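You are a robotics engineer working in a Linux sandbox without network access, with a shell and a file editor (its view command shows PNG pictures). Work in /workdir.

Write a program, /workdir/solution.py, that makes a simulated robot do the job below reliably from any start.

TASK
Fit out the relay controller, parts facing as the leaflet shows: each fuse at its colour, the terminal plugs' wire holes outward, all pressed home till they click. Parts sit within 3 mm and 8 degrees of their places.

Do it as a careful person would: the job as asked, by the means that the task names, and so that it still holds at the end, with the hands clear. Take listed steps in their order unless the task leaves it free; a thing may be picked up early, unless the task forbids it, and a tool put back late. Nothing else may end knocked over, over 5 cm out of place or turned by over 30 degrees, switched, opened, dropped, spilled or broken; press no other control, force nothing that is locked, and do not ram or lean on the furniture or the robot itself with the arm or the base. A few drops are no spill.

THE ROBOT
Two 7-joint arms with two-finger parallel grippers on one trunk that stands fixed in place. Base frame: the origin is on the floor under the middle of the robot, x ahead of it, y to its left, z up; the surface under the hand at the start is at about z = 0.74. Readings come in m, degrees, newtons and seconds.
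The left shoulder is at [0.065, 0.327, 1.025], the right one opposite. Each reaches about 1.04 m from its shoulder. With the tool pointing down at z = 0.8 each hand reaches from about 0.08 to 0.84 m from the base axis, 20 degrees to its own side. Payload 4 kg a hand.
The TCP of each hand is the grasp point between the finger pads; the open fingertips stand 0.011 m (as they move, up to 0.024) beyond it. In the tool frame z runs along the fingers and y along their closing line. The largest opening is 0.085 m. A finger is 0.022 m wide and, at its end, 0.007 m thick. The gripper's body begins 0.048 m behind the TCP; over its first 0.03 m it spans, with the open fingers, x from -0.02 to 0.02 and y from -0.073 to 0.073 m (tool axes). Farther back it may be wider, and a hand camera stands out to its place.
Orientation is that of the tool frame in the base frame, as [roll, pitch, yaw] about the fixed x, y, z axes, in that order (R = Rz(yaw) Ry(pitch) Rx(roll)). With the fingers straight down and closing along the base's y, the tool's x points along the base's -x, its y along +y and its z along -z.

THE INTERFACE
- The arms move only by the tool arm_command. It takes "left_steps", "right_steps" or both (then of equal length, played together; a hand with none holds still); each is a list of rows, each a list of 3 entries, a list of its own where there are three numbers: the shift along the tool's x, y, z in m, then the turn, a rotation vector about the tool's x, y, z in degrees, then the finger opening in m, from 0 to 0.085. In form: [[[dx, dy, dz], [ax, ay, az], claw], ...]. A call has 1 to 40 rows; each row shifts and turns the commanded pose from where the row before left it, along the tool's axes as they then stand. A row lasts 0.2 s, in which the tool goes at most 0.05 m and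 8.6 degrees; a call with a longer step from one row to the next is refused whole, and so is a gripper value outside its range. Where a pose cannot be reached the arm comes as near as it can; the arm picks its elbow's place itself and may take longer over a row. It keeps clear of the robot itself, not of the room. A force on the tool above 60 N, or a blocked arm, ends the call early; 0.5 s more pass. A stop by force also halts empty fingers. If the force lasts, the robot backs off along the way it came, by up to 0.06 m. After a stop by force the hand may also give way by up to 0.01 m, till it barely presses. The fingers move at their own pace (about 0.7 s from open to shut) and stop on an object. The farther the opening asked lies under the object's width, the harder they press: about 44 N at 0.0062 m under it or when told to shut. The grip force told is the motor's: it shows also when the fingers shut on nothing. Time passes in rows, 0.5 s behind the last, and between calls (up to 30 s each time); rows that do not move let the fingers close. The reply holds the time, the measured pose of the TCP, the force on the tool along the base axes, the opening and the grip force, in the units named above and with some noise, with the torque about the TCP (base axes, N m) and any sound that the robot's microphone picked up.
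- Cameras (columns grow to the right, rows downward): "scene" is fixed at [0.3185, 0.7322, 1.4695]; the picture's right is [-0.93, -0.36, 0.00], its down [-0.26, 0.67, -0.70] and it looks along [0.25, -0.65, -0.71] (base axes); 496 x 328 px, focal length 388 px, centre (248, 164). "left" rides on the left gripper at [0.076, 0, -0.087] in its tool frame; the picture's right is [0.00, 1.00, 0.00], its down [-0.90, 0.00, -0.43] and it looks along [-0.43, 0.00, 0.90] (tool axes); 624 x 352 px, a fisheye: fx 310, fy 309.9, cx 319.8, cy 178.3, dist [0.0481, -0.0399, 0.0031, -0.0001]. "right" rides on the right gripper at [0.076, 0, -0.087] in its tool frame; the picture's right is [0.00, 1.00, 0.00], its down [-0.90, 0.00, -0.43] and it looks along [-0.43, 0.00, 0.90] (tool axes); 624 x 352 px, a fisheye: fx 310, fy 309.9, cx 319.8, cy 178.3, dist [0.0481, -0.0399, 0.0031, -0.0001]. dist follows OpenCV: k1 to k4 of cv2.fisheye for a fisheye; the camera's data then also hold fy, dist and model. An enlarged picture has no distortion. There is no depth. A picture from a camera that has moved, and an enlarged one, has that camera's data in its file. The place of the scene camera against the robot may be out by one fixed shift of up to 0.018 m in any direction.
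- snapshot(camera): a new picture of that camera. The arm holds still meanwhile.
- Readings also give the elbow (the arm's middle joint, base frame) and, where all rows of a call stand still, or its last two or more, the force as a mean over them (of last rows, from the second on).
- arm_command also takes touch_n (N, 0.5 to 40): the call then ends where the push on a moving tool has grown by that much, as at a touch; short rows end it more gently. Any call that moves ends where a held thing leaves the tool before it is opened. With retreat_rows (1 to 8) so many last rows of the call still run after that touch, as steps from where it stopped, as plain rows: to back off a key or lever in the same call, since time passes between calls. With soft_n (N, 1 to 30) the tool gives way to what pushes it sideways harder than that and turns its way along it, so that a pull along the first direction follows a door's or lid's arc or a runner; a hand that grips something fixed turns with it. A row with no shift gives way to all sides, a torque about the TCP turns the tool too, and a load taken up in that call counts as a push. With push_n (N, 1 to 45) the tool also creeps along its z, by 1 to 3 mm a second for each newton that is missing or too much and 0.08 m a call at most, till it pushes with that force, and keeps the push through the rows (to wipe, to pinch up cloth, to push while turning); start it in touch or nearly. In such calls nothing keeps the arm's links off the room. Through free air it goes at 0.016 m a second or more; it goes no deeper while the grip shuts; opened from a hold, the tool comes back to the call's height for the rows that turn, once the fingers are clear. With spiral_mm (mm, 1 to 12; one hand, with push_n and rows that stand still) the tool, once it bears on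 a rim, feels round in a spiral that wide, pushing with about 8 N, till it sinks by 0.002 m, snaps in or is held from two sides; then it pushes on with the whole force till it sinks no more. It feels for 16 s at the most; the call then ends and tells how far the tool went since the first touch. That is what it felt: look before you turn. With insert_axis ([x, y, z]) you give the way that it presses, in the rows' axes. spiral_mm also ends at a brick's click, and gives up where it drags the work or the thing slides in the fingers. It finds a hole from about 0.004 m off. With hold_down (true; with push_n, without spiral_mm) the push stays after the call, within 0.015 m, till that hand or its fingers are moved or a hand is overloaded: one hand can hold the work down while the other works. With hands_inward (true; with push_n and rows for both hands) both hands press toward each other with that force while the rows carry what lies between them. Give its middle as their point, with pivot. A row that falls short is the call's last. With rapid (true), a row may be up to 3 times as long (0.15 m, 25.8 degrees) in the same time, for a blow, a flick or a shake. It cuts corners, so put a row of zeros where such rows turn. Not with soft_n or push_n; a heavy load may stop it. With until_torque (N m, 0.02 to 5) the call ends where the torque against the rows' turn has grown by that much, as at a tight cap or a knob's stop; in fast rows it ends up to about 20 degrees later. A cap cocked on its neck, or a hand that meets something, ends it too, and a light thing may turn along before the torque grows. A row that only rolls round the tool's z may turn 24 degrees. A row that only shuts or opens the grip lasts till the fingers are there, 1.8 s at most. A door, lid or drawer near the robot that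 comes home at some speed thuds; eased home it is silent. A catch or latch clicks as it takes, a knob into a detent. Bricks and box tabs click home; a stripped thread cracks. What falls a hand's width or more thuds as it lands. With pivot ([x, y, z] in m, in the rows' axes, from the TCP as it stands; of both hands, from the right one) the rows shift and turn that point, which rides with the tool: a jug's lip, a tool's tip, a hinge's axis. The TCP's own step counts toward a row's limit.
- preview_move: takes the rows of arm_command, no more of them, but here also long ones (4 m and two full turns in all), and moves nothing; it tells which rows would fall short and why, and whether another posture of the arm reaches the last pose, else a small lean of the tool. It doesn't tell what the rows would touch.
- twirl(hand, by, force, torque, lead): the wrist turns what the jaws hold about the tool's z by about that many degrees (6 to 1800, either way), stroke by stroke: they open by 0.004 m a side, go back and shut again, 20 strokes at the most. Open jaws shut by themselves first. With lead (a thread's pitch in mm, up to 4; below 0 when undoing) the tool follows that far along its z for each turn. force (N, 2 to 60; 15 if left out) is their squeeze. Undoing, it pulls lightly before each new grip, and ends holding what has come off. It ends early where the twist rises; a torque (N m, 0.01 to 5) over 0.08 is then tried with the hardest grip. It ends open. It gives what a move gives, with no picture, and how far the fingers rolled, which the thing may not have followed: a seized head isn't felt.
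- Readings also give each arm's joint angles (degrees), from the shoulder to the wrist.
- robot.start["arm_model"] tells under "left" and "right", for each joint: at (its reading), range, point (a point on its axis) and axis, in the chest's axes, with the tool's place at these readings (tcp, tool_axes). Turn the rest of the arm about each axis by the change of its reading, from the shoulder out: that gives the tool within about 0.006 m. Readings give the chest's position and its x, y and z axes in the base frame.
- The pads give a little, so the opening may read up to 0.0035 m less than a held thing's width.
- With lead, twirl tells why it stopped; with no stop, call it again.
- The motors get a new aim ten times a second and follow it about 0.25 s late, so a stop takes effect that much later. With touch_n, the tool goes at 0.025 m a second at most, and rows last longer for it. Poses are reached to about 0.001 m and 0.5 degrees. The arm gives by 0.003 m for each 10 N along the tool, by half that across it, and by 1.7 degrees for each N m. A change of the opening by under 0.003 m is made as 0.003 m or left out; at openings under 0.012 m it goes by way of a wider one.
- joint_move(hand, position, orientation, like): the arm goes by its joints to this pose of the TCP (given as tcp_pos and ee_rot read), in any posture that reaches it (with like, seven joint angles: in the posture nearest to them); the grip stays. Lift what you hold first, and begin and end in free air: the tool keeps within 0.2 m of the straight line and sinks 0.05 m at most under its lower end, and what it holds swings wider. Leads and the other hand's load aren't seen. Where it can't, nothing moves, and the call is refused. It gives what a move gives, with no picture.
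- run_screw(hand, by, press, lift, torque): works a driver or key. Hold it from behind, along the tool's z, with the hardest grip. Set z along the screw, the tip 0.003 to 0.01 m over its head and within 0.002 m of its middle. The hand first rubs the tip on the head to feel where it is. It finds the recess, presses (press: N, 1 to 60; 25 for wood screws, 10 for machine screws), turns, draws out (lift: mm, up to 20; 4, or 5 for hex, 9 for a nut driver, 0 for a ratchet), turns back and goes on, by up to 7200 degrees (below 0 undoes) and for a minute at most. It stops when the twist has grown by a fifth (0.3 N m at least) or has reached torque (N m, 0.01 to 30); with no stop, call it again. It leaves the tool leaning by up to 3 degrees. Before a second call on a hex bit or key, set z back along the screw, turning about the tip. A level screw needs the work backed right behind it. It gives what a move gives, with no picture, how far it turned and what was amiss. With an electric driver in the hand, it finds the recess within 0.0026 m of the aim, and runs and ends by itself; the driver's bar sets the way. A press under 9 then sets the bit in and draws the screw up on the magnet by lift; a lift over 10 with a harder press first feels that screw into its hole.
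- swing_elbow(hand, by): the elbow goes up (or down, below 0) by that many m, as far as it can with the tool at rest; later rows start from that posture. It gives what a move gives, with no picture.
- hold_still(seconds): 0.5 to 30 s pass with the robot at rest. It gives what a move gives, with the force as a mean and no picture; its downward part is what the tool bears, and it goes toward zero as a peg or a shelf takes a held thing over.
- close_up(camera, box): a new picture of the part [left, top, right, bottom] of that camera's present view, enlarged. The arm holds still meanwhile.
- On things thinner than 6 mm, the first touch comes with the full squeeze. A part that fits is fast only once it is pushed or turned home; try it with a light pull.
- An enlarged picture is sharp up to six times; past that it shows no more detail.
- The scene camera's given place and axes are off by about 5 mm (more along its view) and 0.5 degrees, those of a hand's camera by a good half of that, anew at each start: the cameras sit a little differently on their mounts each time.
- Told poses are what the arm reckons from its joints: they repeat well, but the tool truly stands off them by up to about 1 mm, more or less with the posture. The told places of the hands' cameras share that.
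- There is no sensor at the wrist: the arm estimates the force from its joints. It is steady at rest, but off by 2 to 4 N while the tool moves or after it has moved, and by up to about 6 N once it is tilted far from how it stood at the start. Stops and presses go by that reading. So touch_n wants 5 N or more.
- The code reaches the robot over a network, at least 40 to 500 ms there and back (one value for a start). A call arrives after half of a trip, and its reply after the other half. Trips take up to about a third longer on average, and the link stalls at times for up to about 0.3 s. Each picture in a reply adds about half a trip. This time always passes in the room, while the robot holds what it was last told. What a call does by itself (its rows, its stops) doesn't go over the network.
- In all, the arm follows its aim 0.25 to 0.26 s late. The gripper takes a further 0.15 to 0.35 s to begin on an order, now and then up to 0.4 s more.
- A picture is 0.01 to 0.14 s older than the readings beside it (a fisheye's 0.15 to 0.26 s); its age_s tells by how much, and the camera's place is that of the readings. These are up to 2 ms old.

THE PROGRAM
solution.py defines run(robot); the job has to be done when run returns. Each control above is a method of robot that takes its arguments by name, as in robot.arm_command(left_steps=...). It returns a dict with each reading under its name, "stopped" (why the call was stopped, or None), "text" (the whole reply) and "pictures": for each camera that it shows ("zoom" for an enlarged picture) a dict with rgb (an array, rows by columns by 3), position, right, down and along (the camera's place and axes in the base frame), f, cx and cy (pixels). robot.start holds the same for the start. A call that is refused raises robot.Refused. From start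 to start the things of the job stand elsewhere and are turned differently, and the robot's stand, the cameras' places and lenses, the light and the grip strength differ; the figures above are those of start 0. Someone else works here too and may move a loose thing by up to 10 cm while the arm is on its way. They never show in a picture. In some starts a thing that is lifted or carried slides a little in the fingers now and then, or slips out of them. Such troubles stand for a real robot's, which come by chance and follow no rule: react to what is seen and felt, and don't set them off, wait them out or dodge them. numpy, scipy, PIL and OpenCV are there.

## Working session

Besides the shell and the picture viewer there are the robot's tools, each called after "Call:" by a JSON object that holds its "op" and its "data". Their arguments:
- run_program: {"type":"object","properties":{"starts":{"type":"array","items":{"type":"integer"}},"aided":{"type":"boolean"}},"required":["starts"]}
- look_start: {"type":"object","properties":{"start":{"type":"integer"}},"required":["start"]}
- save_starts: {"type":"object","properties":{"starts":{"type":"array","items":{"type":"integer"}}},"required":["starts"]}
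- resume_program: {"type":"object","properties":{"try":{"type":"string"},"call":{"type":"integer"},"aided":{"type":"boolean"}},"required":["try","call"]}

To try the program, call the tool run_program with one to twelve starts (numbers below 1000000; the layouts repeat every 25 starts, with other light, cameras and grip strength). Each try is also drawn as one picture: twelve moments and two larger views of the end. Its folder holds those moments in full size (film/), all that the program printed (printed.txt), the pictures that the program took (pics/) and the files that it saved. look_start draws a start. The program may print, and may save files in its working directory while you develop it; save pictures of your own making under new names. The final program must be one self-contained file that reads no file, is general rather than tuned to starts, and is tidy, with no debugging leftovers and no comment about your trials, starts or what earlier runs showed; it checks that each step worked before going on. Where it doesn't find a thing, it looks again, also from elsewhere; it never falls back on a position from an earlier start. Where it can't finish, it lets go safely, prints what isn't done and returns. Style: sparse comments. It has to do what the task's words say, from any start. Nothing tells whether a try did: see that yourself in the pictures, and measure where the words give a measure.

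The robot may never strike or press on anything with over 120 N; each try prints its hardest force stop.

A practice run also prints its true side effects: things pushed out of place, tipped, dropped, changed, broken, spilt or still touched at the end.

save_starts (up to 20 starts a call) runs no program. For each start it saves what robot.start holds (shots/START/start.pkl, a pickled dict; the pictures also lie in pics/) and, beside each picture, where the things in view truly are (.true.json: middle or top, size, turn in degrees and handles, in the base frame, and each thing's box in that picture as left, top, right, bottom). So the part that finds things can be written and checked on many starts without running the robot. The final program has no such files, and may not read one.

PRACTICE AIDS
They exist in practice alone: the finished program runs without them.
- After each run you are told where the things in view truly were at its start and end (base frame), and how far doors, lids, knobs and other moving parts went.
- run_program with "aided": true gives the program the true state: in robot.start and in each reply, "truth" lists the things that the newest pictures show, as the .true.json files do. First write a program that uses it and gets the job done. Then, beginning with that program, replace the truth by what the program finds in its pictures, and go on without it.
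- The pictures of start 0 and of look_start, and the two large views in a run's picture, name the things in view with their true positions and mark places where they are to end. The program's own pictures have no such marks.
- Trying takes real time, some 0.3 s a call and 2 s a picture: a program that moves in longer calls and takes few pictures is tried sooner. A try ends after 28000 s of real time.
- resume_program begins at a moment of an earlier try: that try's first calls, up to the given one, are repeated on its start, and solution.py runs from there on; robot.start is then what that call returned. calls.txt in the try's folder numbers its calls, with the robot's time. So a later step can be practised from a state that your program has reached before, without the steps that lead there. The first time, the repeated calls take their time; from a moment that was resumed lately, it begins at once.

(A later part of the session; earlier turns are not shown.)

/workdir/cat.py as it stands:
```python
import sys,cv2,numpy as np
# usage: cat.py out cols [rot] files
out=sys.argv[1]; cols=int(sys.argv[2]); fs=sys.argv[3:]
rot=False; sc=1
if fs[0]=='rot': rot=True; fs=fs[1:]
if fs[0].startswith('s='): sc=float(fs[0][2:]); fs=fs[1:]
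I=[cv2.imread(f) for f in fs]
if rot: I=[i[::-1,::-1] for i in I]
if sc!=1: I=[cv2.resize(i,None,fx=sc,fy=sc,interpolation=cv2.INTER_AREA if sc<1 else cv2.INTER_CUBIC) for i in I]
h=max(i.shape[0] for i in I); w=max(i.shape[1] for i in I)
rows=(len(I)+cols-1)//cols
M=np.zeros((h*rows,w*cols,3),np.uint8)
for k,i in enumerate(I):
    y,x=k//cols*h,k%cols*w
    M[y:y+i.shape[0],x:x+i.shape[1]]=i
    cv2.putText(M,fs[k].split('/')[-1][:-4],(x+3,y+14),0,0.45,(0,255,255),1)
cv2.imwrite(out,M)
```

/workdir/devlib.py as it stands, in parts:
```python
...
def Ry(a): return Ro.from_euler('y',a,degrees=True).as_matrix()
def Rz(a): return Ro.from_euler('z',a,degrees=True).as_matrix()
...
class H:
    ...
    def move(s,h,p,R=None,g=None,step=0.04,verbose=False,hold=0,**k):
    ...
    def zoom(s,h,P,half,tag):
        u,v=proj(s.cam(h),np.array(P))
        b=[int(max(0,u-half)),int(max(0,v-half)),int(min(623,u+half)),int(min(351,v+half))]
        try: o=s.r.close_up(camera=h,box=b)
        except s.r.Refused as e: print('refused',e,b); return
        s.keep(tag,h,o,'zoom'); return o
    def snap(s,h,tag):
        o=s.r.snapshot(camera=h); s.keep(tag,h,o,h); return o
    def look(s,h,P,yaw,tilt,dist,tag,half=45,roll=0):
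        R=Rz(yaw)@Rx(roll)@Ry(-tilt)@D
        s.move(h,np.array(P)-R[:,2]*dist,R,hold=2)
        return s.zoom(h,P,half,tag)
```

```bash
cd /workdir; R=runs/004_start0; ls $R; grep -E '^move|refused' $R/printed.txt | cut -c1-170; head -c 600 $R/printed.txt;  python3 cat.py v/a.png 3 rot $R/z_00[1-6]*.png
```

```text
calls.txt
film
film.png
pics
printed.txt
solution.py
z_000_leaf.pkl
z_000_leaf.png
z_001_leaf.pkl
z_001_leaf.png
z_002_leaf.pkl
z_002_leaf.png
z_003_leaf.pkl
z_003_leaf.png
z_004_leaf.pkl
z_004_leaf.png
z_005_leaf.pkl
z_005_leaf.png
z_006_leaf.pkl
z_006_leaf.png
z_007_leaf.pkl
z_007_leaf.png
z_008_plug.pkl
z_008_plug.png
z_009_plug.pkl
z_009_plug.png
z_010_plug.pkl
z_010_plug.png
z_011_plug.pkl
z_011_plug.png
z_012_plug.pkl
z_012_plug.png
z_013_radio.pkl
z_013_radio.png
z_014_radio.pkl
z_014_radio.png
z_015_radio.pkl
z_015_radio.png
z_016_radio.pkl
z_016_radio.png
z_017_radio.pkl
z_017_radio.png
z_018_control.pkl
z_018_control.png
z_019_control.pkl
z_019_control.png
z_020_control.pkl
z_020_control.png
z_021_control.pkl
z_021_control.png
z_022_control.pkl
z_022_control.png
z_023_knob.pkl
z_023_knob.png
z_024_knob.pkl
z_024_knob.png
z_025_knob.pkl
z_025_knob.png
z_026_knob.pkl
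z_026_knob.png
z_027_knob.pkl
z_027_knob.png
z_028_display.pkl
z_028_display.png
z_029_display.pkl
z_029_display.png
z_030_display.pkl
z_030_display.png
z_031_display.pkl
z_031_display.png
z_032_display.pkl
z_032_display.png
move left 1.6 [0.35 0.45 1.  ] err [-0.5  0.1 -0.5] 0.1 [96.4, -50.8, 67.2, 113.1, 45.6, 91.5, 141.6] F [-0.9, 0.4, -1.4] w 0.0851 0.0 None
move right 3.5 [ 0.62 -0.02  0.97] err [-0.3  0.1  0. ] 0.3 [23.0, 35.2, -23.7, 82.8, 44.8, 48.4, 114.0] F [-0.9, -0.7, 1.7] w 0.0851 0.0 None
move right 7.9 [0.451 0.06  0.866] err [-1.1  0.3  0.5] 0.1 [27.2, 46.9, -33.6, 77.9, 27.0, 63.2, 115.5] F [0.4, 0.8, -0.1] w 0.0851 0.1 None
move right 9.4 [0.4665 0.06   0.804 ] err [-0.7 -0.7 -0.4] 0.2 [23.4, 61.6, -36.2, 62.5, 21.4, 74.2, 126.2] F [0.5, -0.1, 1.0] w 0.0851 0.0 None
move right 12.2 [0.4108 0.06   0.8033] err [-1.2 -0.6  0.3] 0.3 [79.6, 43.1, 20.0, 111.4, 57.0, 21.6, 61.1] F [-0.7, -1.1, 1.3] w 0.0851 0.1 None
move right 15.8 [0.4468 0.0836 0.8118] err [-0.7 -0.1  0.1] 0.2 [58.7, 58.1, 10.0, 59.7, 6.3, 76.6, 45.3] F [0.3, 0.4, 0.7] w 0.0851 0.1 None
move right 19.6 [0.451 0.06  0.816] err [-0.8 -0.3  0.5] 0.2 [58.3, 47.4, 24.3, 82.0, -21.8, 55.4, -18.5] F [0.4, -1.1, 0.9] w 0.0851 0.0 None
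move right 23.3 [0.451 0.06  0.836] err [-0.8  0.1  0.9] 0.3 [45.4, 44.4, 1.1, 80.2, -1.0, 55.6, 55.9] F [-0.6, 0.2, 0.7] w 0.0851 0.0 None
move right 26.5 [0.451 0.06  0.866] err [-0.5 -0.8  0.4] 0.1 [33.9, 43.8, -19.8, 78.5, 15.7, 60.2, 123.6] F [0.3, -0.2, 0.6] w 0.0851 0.0 None
move right 28.2 [ 0.356 -0.022  0.874] err [-1.2  0.1  0.7] 0.3 [30.3, 29.7, -22.5, 104.6, 14.8, 48.2, 119.9] F [0.0, 2.2, 0.7] w 0.0851 0.1 None
move right 29.6 [ 0.3715 -0.022   0.812 ] err [-0.9 -0.3  0.3] 0.2 [22.9, 45.0, -24.7, 93.7, 8.4, 56.0, 132.0] F [0.6, -0.8, 1.2] w 0.0851 0.1 None
move right 34.2 [ 0.3158 -0.022   0.8113] err [-1.1  0.3  0.7] 0.1 [46.9, 42.9, -40.3, 129.8, 89.0, 59.9, 22.8] F [-0.6, -0.9, 1.6] w 0.0851 0.0 None
move right 37.8 [0.3518 0.0016 0.8198] err [-1.4  0.   0. ] 0.3 [36.1, 50.3, -38.0, 89.6, 40.9, 72.7, 11.2] F [0.2, 1.2, 1.6] w 0.0851 0.0 None
move right 41.6 [ 0.356 -0.022  0.824] err [-1.2 -0.1  0.9] 0.2 [30.9, 35.1, -22.0, 107.5, 19.0, 41.0, -53.9] F [-0.3, 2.5, 0.2] w 0.0851 0.1 None
move right 45.4 [ 0.356 -0.022  0.844] err [-1.7 -0.5  0.7] 0.1 [15.2, 40.2, -47.5, 106.0, 38.0, 50.9, 18.8] F [0.5, -0.1, 0.8] w 0.0851 0.1 None
move right 48.5 [ 0.356 -0.022  0.874] err [-1.4 -0.3  0.6] 0.1 [5.4, 48.1, -69.2, 103.7, 49.9, 65.4, 87.9] F [0.7, -0.3, 0.2] w 0.0851 0.1 None
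move right 51.1 [ 0.654 -0.198  0.869] err [-2.1 -2.4 -0.6] 0.3 [-11.8, 63.9, -65.1, 62.8, 55.2, 82.2, 137.0] F [0.1, -0.6, 1.2] w 0.0851 0.0 None
move right 52.8 [ 0.6695 -0.198   0.807 ] err [-1.6 -1.7 -0.4] 0.4 [-1.0, 77.8, -62.2, 31.8, 53.0, 99.9, 152.4] F [-1.6, 1.9, 0.5] w 0.0851 0.1 None
move right 55.3 [ 0.6301 -0.198   0.8148] err [-1.9 -1.6 -0.1] 0.1 [-16.7, 56.3, -57.3, 96.9, 76.8, 51.0, 107.2] F [-0.2, -0.1, 2.0] w 0.0851 0.2 None
move right 58.6 [ 0.6498 -0.1744  0.8148] err [-2.1 -1.4 -0.4] 0.3 [7.7, 63.0, -41.1, 61.7, 55.6, 80.5, 48.9] F [0.9, 0.1, 1.2] w 0.0851 0.2 None
move right 61.0 [ 0.654 -0.198  0.819] err [-2.  -1.4  0.5] 0.4 [-7.3, 60.9, -46.8, 65.8, 42.8, 69.9, 31.9] F [1.9, 0.3, 0.4] w 0.0851 0.0 None
move right 63.1 [ 0.654 -0.198  0.839] err [-1.5 -1.8  0.4] 0.4 [-9.6, 61.7, -53.8, 64.8, 47.4, 74.3, 59.9] F [0.7, -0.5, -1.2] w 0.0851 0.0 None
move right 66.3 [ 0.654 -0.198  0.869] err [-1.7 -2.  -0.9] 0.4 [-12.1, 64.7, -66.8, 62.8, 56.7, 82.9, 136.4] F [-0.7, 0.4, 1.3] w 0.0851 0.1 None
move right 67.8 [ 0.705 -0.342  0.868] err [-2.2 -2.2 -0.8] 0.6 [-21.2, 68.1, -66.7, 50.9, 58.1, 87.1, 155.3] F [1.4, 0.9, -0.3] w 0.0851 0.0 None
move right 69.3 [ 0.7205 -0.342   0.806 ] err [-5.2 -2.1  7.5] 1.6 [-4.1, 82.0, -60.5, 8.8, 58.5, 106.9, 176.1] F [-1.5, 1.1, 1.1] w 0.0851 0.1 None
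move right 72.2 [ 0.6811 -0.342   0.8138] err [0.1 0.4 0.5] 0.6 [-34.1, 64.2, -66.1, 89.6, 79.6, 55.7, 127.3] F [1.2, -1.2, 0.9] w 0.0851 0.0 None
move right 75.5 [ 0.7008 -0.3184  0.8138] err [ 0.5  0.3 -0.7] 0.3 [-8.1, 66.7, -49.9, 59.3, 66.0, 81.4, 60.1] F [1.7, -0.2, 1.4] w 0.0851 0.0 None
move right 77.8 [ 0.705 -0.342  0.818] err [ 0.6 -0.3  0.5] 0.5 [-19.7, 68.2, -56.4, 54.2, 52.6, 78.4, 46.1] F [0.7, 0.8, 1.5] w 0.0851 0.1 None
move right 80.0 [ 0.705 -0.342  0.838] err [0.6 0.4 0.1] 0.5 [-20.3, 68.5, -61.5, 52.8, 56.0, 82.4, 75.1] F [1.1, -0.7, 0.3] w 0.0851 0.0 None
move right 83.2 [ 0.705 -0.342  0.868] err [-0.3  0.7 -0.8] 0.6 [-21.2, 70.0, -72.1, 50.9, 63.9, 89.4, 153.7] F [-1.2, 0.2, 0.1] w 0.0851 0.1 None
move right 86.2 [0.691 0.074 0.869] err [  1.6 -57.4  -2. ] 0.5 [28.7, 78.7, -63.9, 1.7, 64.0, 100.2, 149.7] F [0.1, -0.3, 1.0] w 0.0851 0.0 None
move right 87.3 [0.7065 0.074  0.807 ] err [-15.4 -56.5  57.2] 15.4 [28.3, 78.6, -64.0, 3.1, 63.9, 99.8, 148.9] F [0.0, 1.0, 1.3] w 0.0851 0.1 None
move right 89.9 [0.6671 0.074  0.8148] err [ 0.   0.5 -0.1] 0.4 [19.5, 70.4, -57.5, 55.0, 73.5, 69.4, 109.7] F [0.2, 0.5, 0.2] w 0.0851 0.0 None
move right 92.3 [0.6868 0.0976 0.8148] err [-10.2 -10.4   0.2] 34.9 [42.0, 84.0, -48.2, 1.1, 67.7, 93.9, 93.7] F [-0.2, -1.9, 1.3] w 0.0851 0.0 None
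move right 93.4 [0.691 0.074 0.819] err [-14.2  10.8  -4.1] 63.8 [41.4, 83.9, -48.5, 1.1, 67.1, 94.1, 90.6] F [0.1, -0.1, 2.2] w 0.0851 0.0 None
move right 94.6 [0.691 0.074 0.839] err [-14.3   8.5 -21.5] 33.2 [40.6, 83.5, -49.2, 1.2, 66.1, 94.5, 88.6] F [1.3, -0.7, -0.1] w 0.0851 0.0 None
move right 96.6 [0.691 0.074 0.869] err [ -7.5   2.2 -22.4] 23.3 [35.5, 80.2, -57.3, 2.3, 63.9, 95.0, 121.4] F [1.6, 0.7, 1.4] w 0.0851 0.0 None
[{'name': 'red fuse', 'centre': [0.553, 0.198, 0.742], 'size': [0.019, 0.006, 0.019], 'yaw': -171.0, 'tilt': 87, 'foot_top_z': [0.739, 0.746]}, {'name': 'blue fuse', 'centre': [0.56, 0.437, 0.742], 'size': [0.019, 0.006, 0.019], 'yaw': -57.0, 'tilt': 87, 'foot_top_z': [0.739, 0.746]}]
move left 1.6 [0.35 0.45 1.  ] err [-0.5  0.1 -0.5] 0.1 [96.4, -50.8, 67.2, 113.1, 45.6, 91.5, 141.6] F [-0.9, 0.4, -1.4] w 0.0851 0.0 None
move right 3.5 [ 0.62 -0.02  0.97] err [-0.3  0.1  0. ] 0.3 [23.0, 35.2, -23.7, 82.8, 44.8, 48.4, 114.0] F [-0.9, -0.7, 1.7] w 0.0851 0.0 None
move right 7.9 [0.451 0.06  0.8
```

View /workdir/v/a.png

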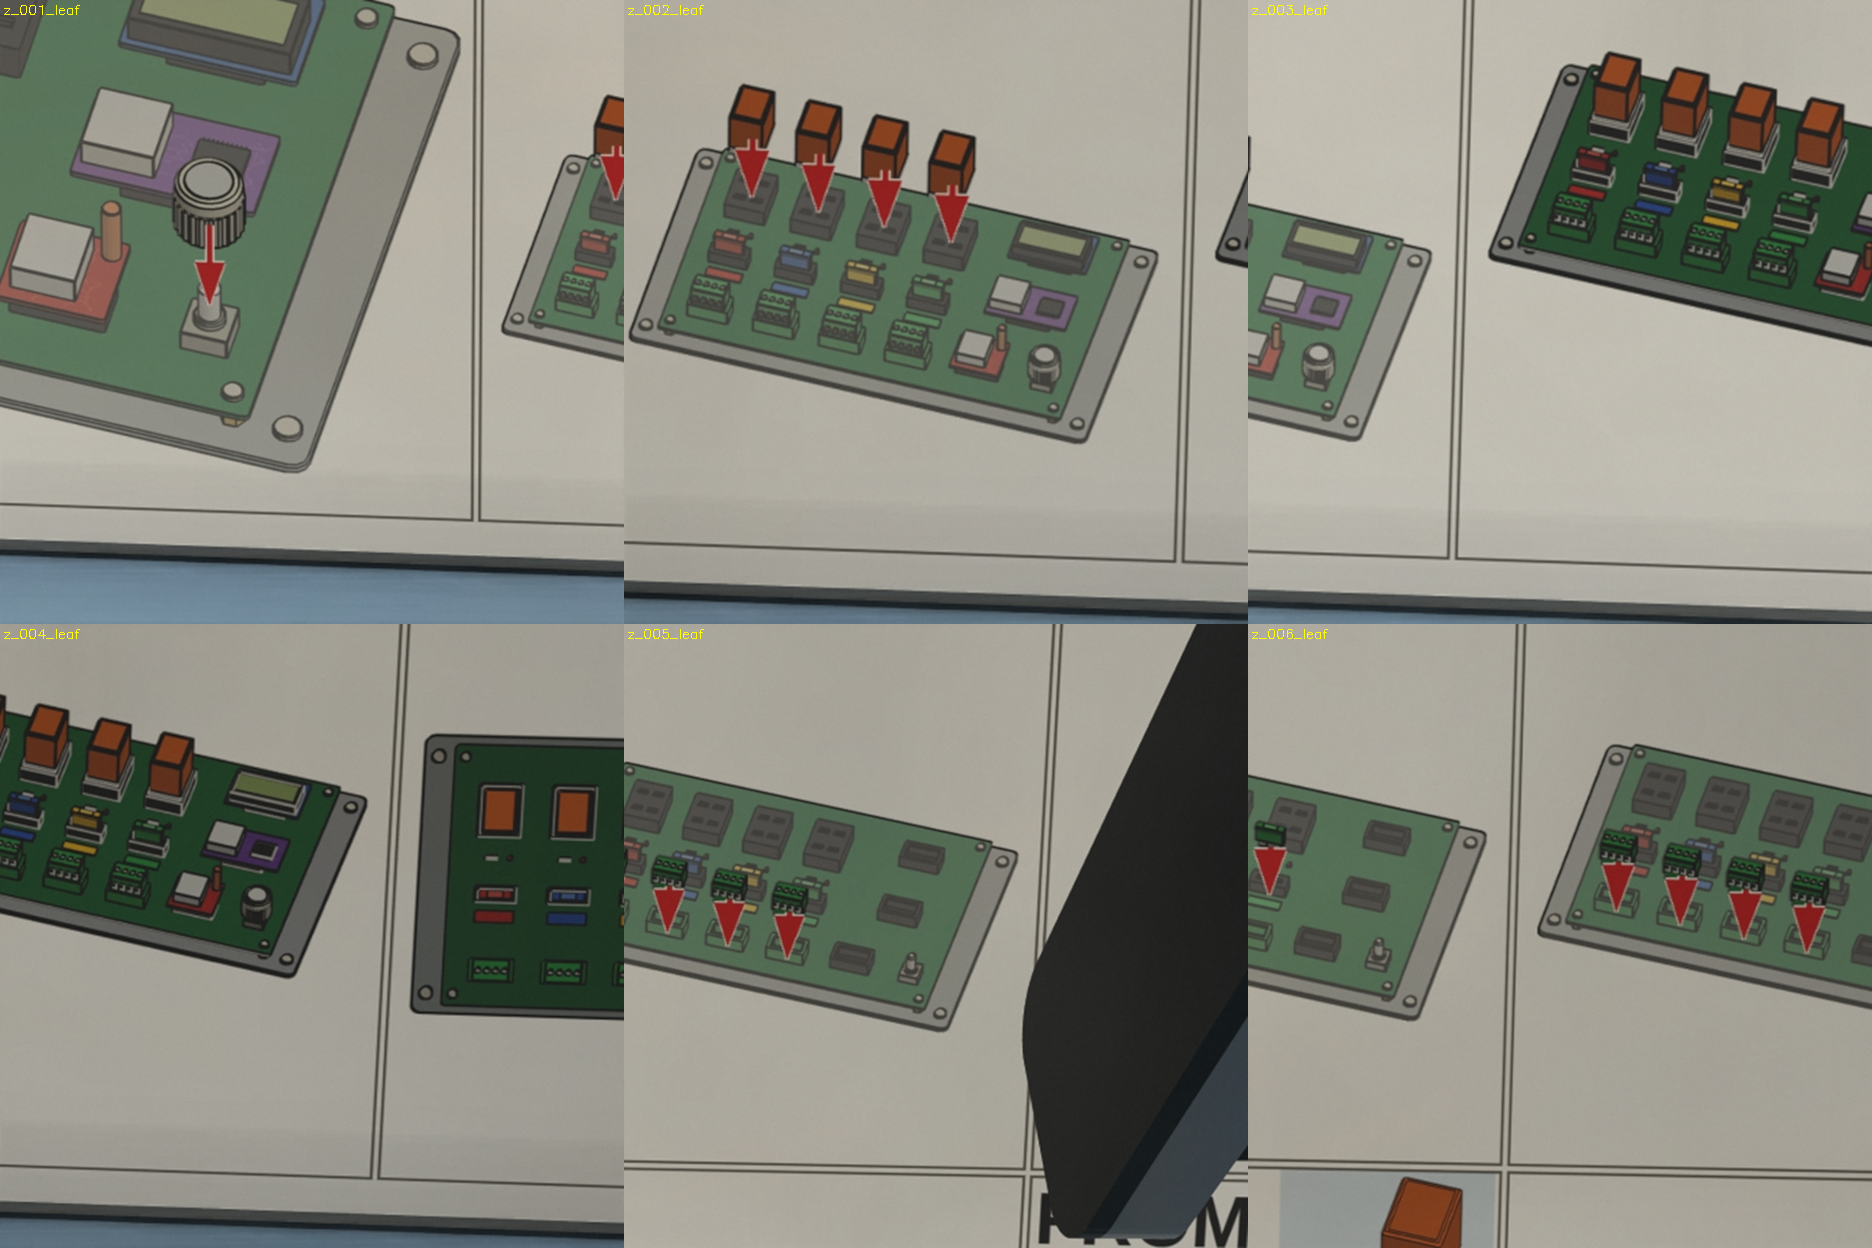

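```bash
cd /workdir; R=runs/004_start0; python3 cat.py v/a.png 5 s=0.6 $R/z_00[89]*.png $R/z_01*.png  $R/z_02*.png  $R/z_03*.png
```

```text
(no output)
```

View /workdir/v/a.png

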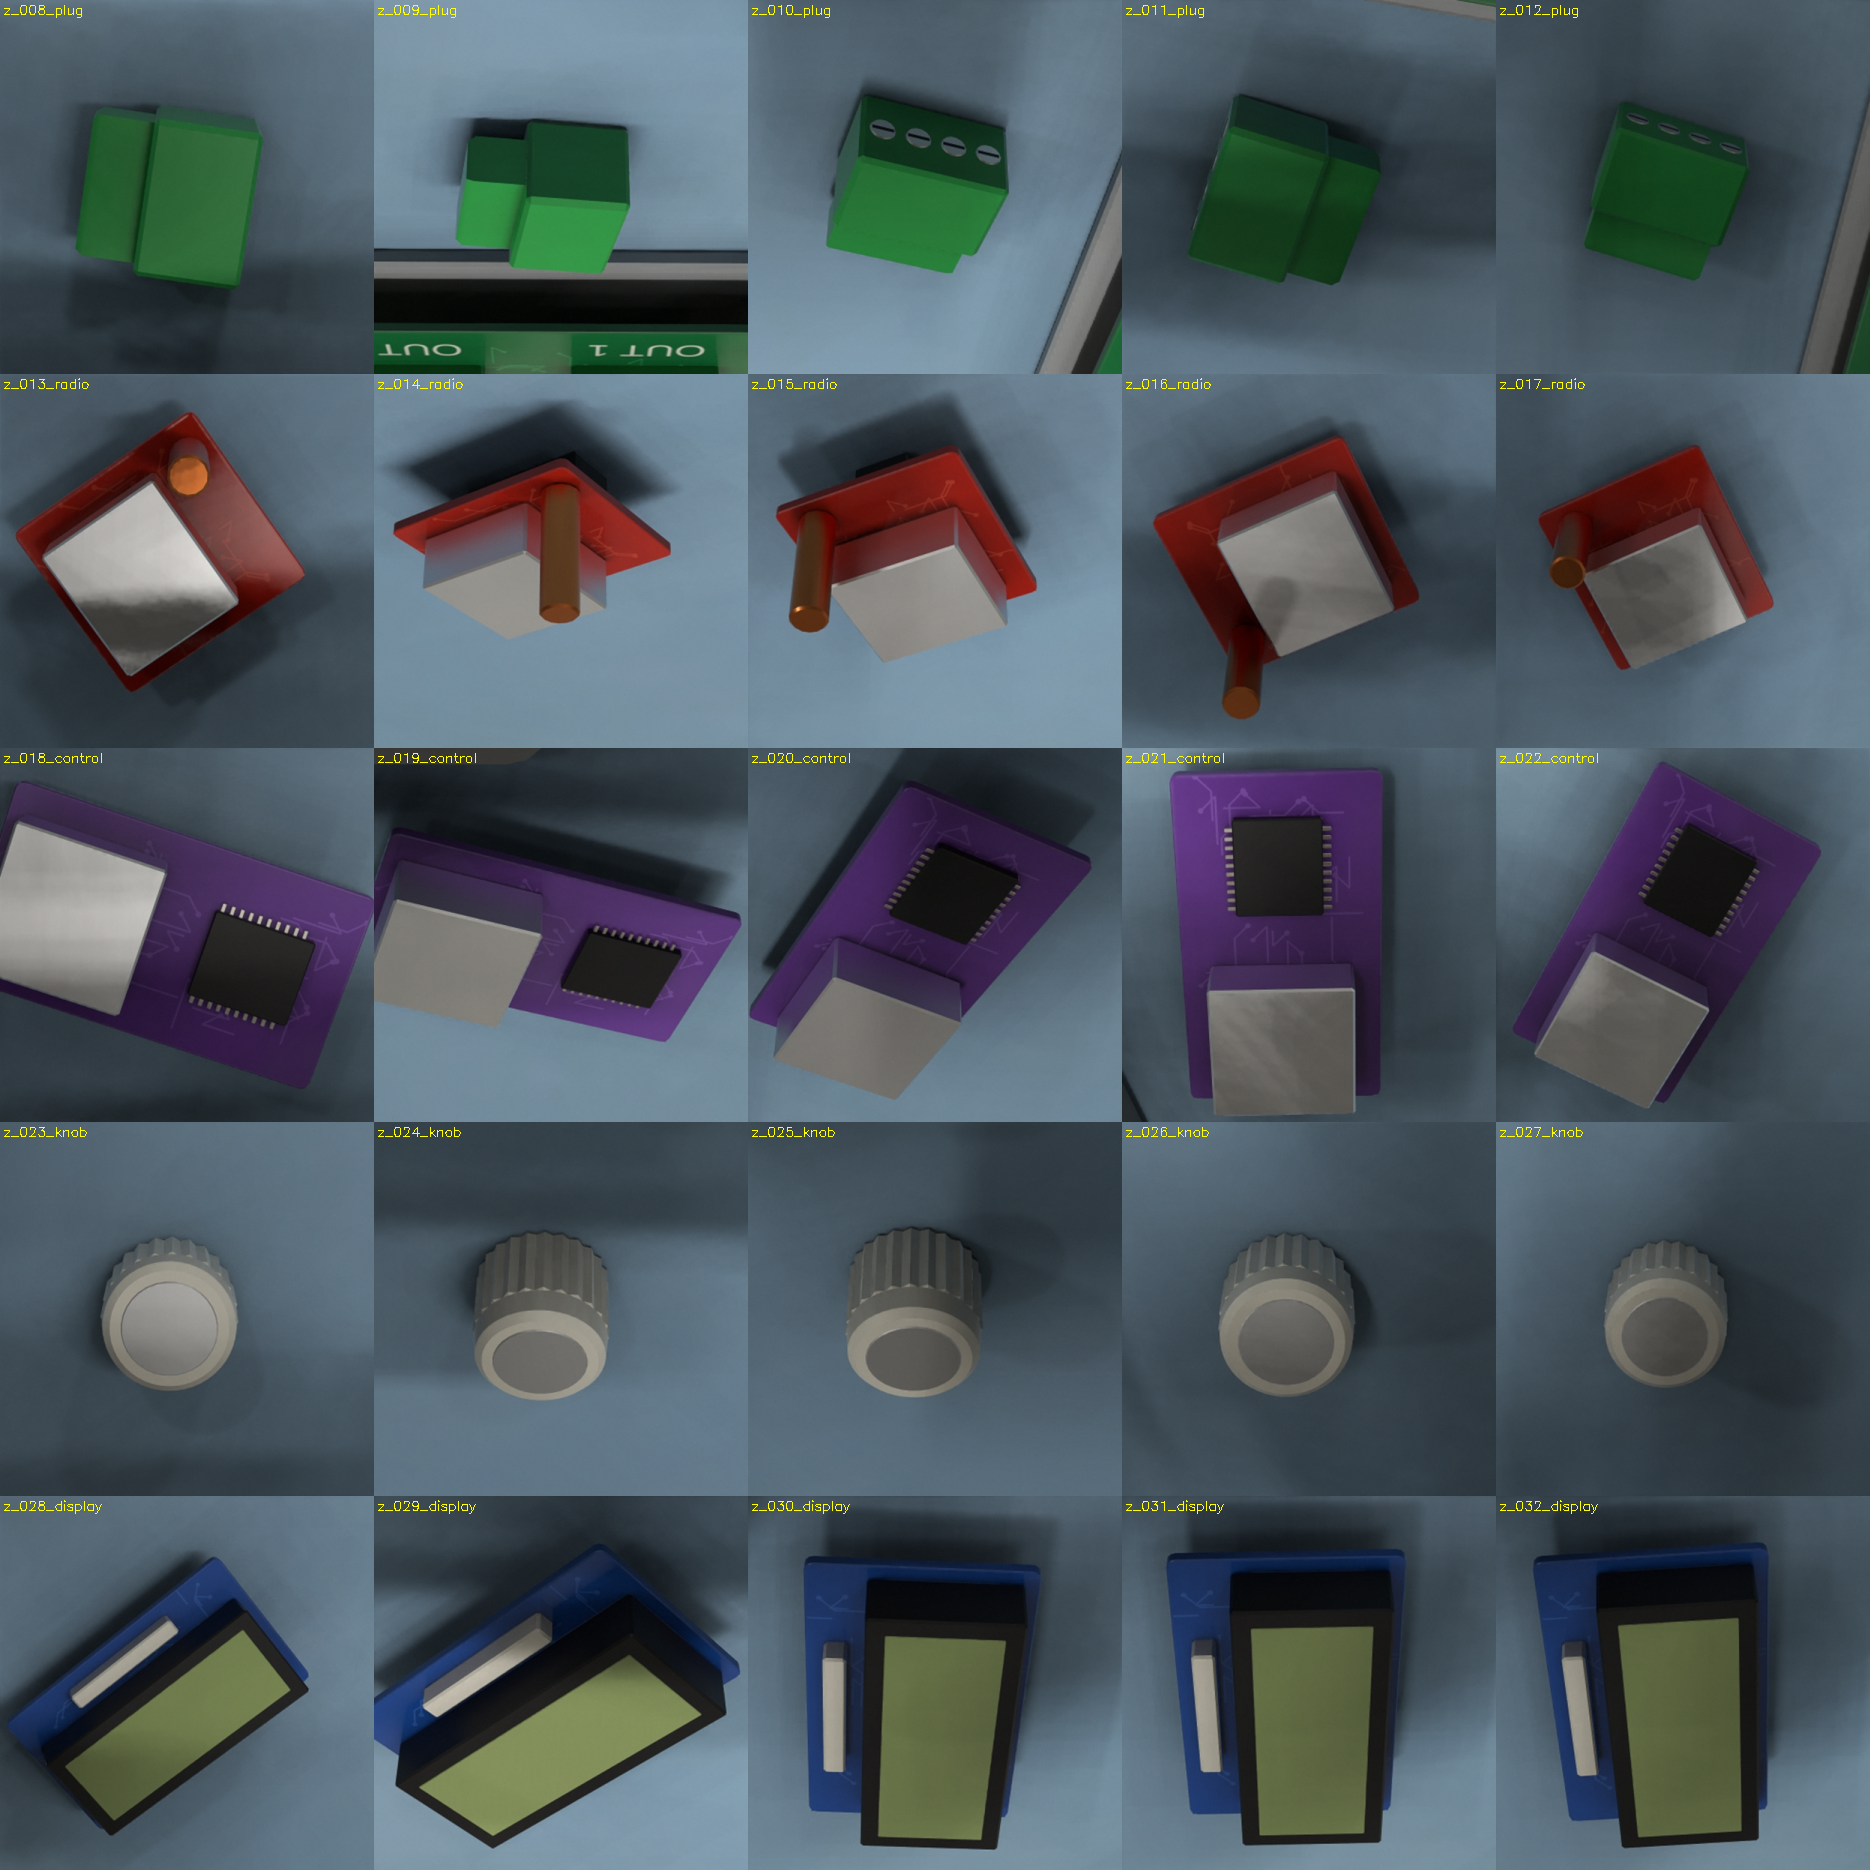

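```bash
cd /workdir; cat > body.py <<'E'
def run(robot):
    h=H(robot)
    h.move('left',[0.35,0.45,1.0])
    h.move('right',[0.66,-0.16,0.97],Ry(-30)@D,hold=2)
    h.snap('right','leaf')
    for k,P in enumerate([[0.78,-0.17,0.80],[0.86,-0.18,0.90]]):
        h.zoom('right',P,40,'leaf')
    h.move('right',[0.66,-0.02,0.97],Ry(-30)@D,hold=2)
    h.zoom('right',[0.85,-0.02,0.93],60,'leaf')
    h.move('right',[0.4,-0.4,1.0],D)
    for P,tag in [([0.56,0.437,0.742],'fuse'),([0.58,0.279,0.754],'fuseup'),([0.665,0.231,0.765],'relayup'),([0.738,0.317,0.75],'relay'),([0.37,0.181,0.746],'plug')]:
        far=P[0]>0.6
        h.move('left',np.array(P)+[0,0,0.12],D)
        h.look('left',P,0,0 if far else -20,0.06,tag)
        h.look('left',P,0,35,0.07,tag)
        h.look('left',P,-60,35,0.07,tag)
        h.look('left',P,-110,10,0.07,tag)
        h.look('left',P,-80,0,0.09,tag) if far else h.look('left',P,-170,10,0.07,tag)
        h.look('left',P,-80,0,0.09,tag)
        h.move('left',np.array(P)+[0,0,0.12],D)
    # board and racks
    for P in [[0.56,0.07,0.755],[0.56,-0.08,0.755],[0.5,0.28,0.755],[0.57,0.28,0.755],[0.65,0.28,0.755]]:
        h.look('left',P,0,0,0.12,'board',half=110)
        h.look('left',P,0,35,0.10,'board',half=110)
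        h.look('left',P,-70,25,0.10,'board',half=110)
    h.move('left',[0.4,0.3,0.95],D)
    # fingers from the other hand
    h.move('left',[0.42,0.05,0.85],D)
    for g in (0.085,0.04,0.02,0.0):
        h.move('left',[0.42,0.05,0.85],D,g=g,hold=4)
        h.zoom('left',[0.42,0.05,0.85],150,'own')
    R=Rz(90)@Ry(-50)@D
    h.move('right',[0.42,-0.15,0.85],R)
    h.move('right',[0.42,-0.08,0.85],R,hold=2)
    h.zoom('right',[0.42,0.05,0.87],70,'fing')
    h.snap('right','fing')
    h.move('left',[0.42,0.05,0.85],Rz(-90)@D)
    for g in (0.0,0.02,0.04,0.085):
        h.move('left',[0.42,0.05,0.85],g=g,hold=4)
        h.zoom('right',[0.42,0.05,0.88],110,'fing')
    h.snap('right','fing')
E
cat devlib.py body.py > solution.py
```

```text
(no output)
```

Call:
{"op": "run_program", "data": {"starts": [0], "aided": true}}

```text
start 0: the program ran to its end; ended at 143 s after 132 calls; force stops 0; side effects: none; picture: runs/005_start0/film.png
truly, at the start (base frame, m): red fuse middle [0.553, 0.198, 0.742], turned -171.0 degrees; blue fuse middle [0.56, 0.437, 0.742], turned -57.0 degrees; yellow fuse middle [0.531, 0.119, 0.745], turned -63.0 degrees; green fuse middle [0.58, 0.279, 0.754], turned -90.0 degrees; green terminal plug middle [0.406, 0.311, 0.746], turned 138.0 degrees; green terminal plug middle [0.37, 0.181, 0.746], turned 78.0 degrees; green terminal plug middle [0.423, 0.149, 0.746], turned -127.0 degrees; green terminal plug middle [0.451, 0.06, 0.746], turned 172.0 degrees; blue display module middle [0.691, 0.074, 0.749], turned 132.0 degrees; purple control module middle [0.654, -0.198, 0.749], turned 71.0 degrees; red radio module middle [0.356, -0.022, 0.754], turned 125.0 degrees; white knob middle [0.705, -0.342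, 0.748], turned 163.0 degrees; orange relay middle [0.738, 0.317, 0.75], turned 171.0 degrees; orange relay middle [0.734, 0.241, 0.75], turned -145.0 degrees; orange relay middle [0.665, 0.231, 0.765], turned -90.0 degrees; orange relay middle [0.629, 0.164, 0.75], turned -88.0 degrees
truly, at the end (base frame, m): red fuse middle [0.553, 0.198, 0.742], turned -171.0 degrees; blue fuse middle [0.56, 0.437, 0.742], turned -57.0 degrees; yellow fuse middle [0.531, 0.119, 0.745], turned -63.0 degrees; green fuse middle [0.58, 0.279, 0.754], turned -90.0 degrees; green terminal plug middle [0.406, 0.311, 0.746], turned 138.0 degrees; green terminal plug middle [0.37, 0.181, 0.746], turned 78.0 degrees; green terminal plug middle [0.423, 0.149, 0.746], turned -127.0 degrees; green terminal plug middle [0.451, 0.06, 0.746], turned 172.0 degrees; blue display module middle [0.691, 0.074, 0.749], turned 132.0 degrees; purple control module middle [0.654, -0.198, 0.749], turned 71.0 degrees; red radio module middle [0.356, -0.022, 0.754], turned 125.0 degrees; white knob middle [0.705, -0.342, 0.748], turned 163.0 degrees; orange relay middle [0.738, 0.317, 0.75], turned 171.0 degrees; orange relay middle [0.734, 0.241, 0.75], turned -145.0 degrees; orange relay middle [0.665, 0.231, 0.765], turned -90.0 degrees; orange relay middle [0.629, 0.164, 0.75], turned -88.0 degrees
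the right upper arm leant on something, up to 5 N
chest position: [-0.0002, 0.0003, 1.0248]
chest axes: [[1.0, 0.0, 0.0001], [0.0, 1.0, -0.0001], [-0.0001, 0.0001, 1.0]]
stops so far: 2
move left 140.6 [0.42 0.05 0.85] err [  4.7 122.   38.8] 0.9 [176.3, -21.4, 160.2, 116.2, 174.5, -38.7, 5.0] F [-0.4, -0.2, -2.2] w 0.0401 0.1 None
time: 140.6
left_tcp_pos: [0.4247, 0.172, 0.8888]
left_ee_rot: [-169.4, 5.1, 165.2]
left_force: [-0.4, -0.2, -2.2]
left_ft_torque: [0.01, -0.13, -0.21]
left_gripper_width: 0.0401
left_finger_force: 0.1
left_joint angles: [176.3, -21.4, 160.2, 116.2, 174.5, -38.7, 5.0]
left_elbow: [0.213, 0.322, 1.417]
left hand out of reach, approached as far as the arm can: row 1 (row 1: joint 1, 5 at its end (1 is at the shoulder); short by 0.024 m and 1.0 degrees)
right_tcp_pos: [0.4209, -0.1893, 0.8758]
right_ee_rot: [174.4, 44.4, -106.0]
right_force: [-1.6, -0.1, 1.0]
right_ft_torque: [-0.23, -0.14, -0.1]
right_gripper_width: 0.0851
right_finger_force: 0.2
right_joint angles: [-27.2, 122.8, -155.1, 125.5, 86.0, 114.6, 176.1]
right_elbow: [0.368, -0.5081, 0.7991]
left joints allow a turn about the tool's z of: [170.0, -180.0]
the right upper arm leant on something, up to 5 N
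chest position: [-0.0002, 0.0003, 1.0248]
chest axes: [[1.0, 0.0, 0.0001], [0.0, 1.0, -0.0001], [-0.0001, 0.0001, 1.0]]
stops so far: 2
move left 142.6 [0.42 0.05 0.85] err [  4.1 113.2  35.9] 0.5 [176.5, -22.0, 159.0, 116.4, 174.8, -37.6, 3.6] F [-1.6, 2.0, -2.1] w 0.0851 0.0 None
time: 142.6
left_tcp_pos: [0.4241, 0.1632, 0.8859]
left_ee_rot: [-169.0, 5.3, 165.1]
left_force: [-1.6, 2.0, -2.1]
left_ft_torque: [-0.33, -0.48, -0.07]
left_gripper_width: 0.0851
left_finger_force: 0.0
left_joint angles: [176.5, -22.0, 159.0, 116.4, 174.8, -37.6, 3.6]
left_elbow: [0.2158, 0.3219, 1.416]
left hand out of reach, approached as far as the arm can: row 1 (row 1: joint 1, 5 at its end (1 is at the shoulder); short by 0.023 m and 1.0 degrees)
right_tcp_pos: [0.4209, -0.1893, 0.8758]
right_ee_rot: [174.4, 44.4, -106.0]
right_force: [-1.5, -0.2, 0.9]
right_ft_torque: [-0.22, -0.13, -0.09]
right_gripper_width: 0.0851
right_finger_force: 0.0
right_joint angles: [-27.2, 122.7, -155.1, 125.5, 86.0, 114.6, 176.1]
right_elbow: [0.368, -0.5081, 0.7991]
left joints allow a turn about the tool's z of: [170.0, -180.0]
the right upper arm leant on something, up to 6 N
chest position: [-0.0001, 0.0003, 1.0248]
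chest axes: [[1.0, 0.0, 0.0], [0.0, 1.0, -0.0001], [0.0, 0.0001, 1.0]]
stops so far: 2
```

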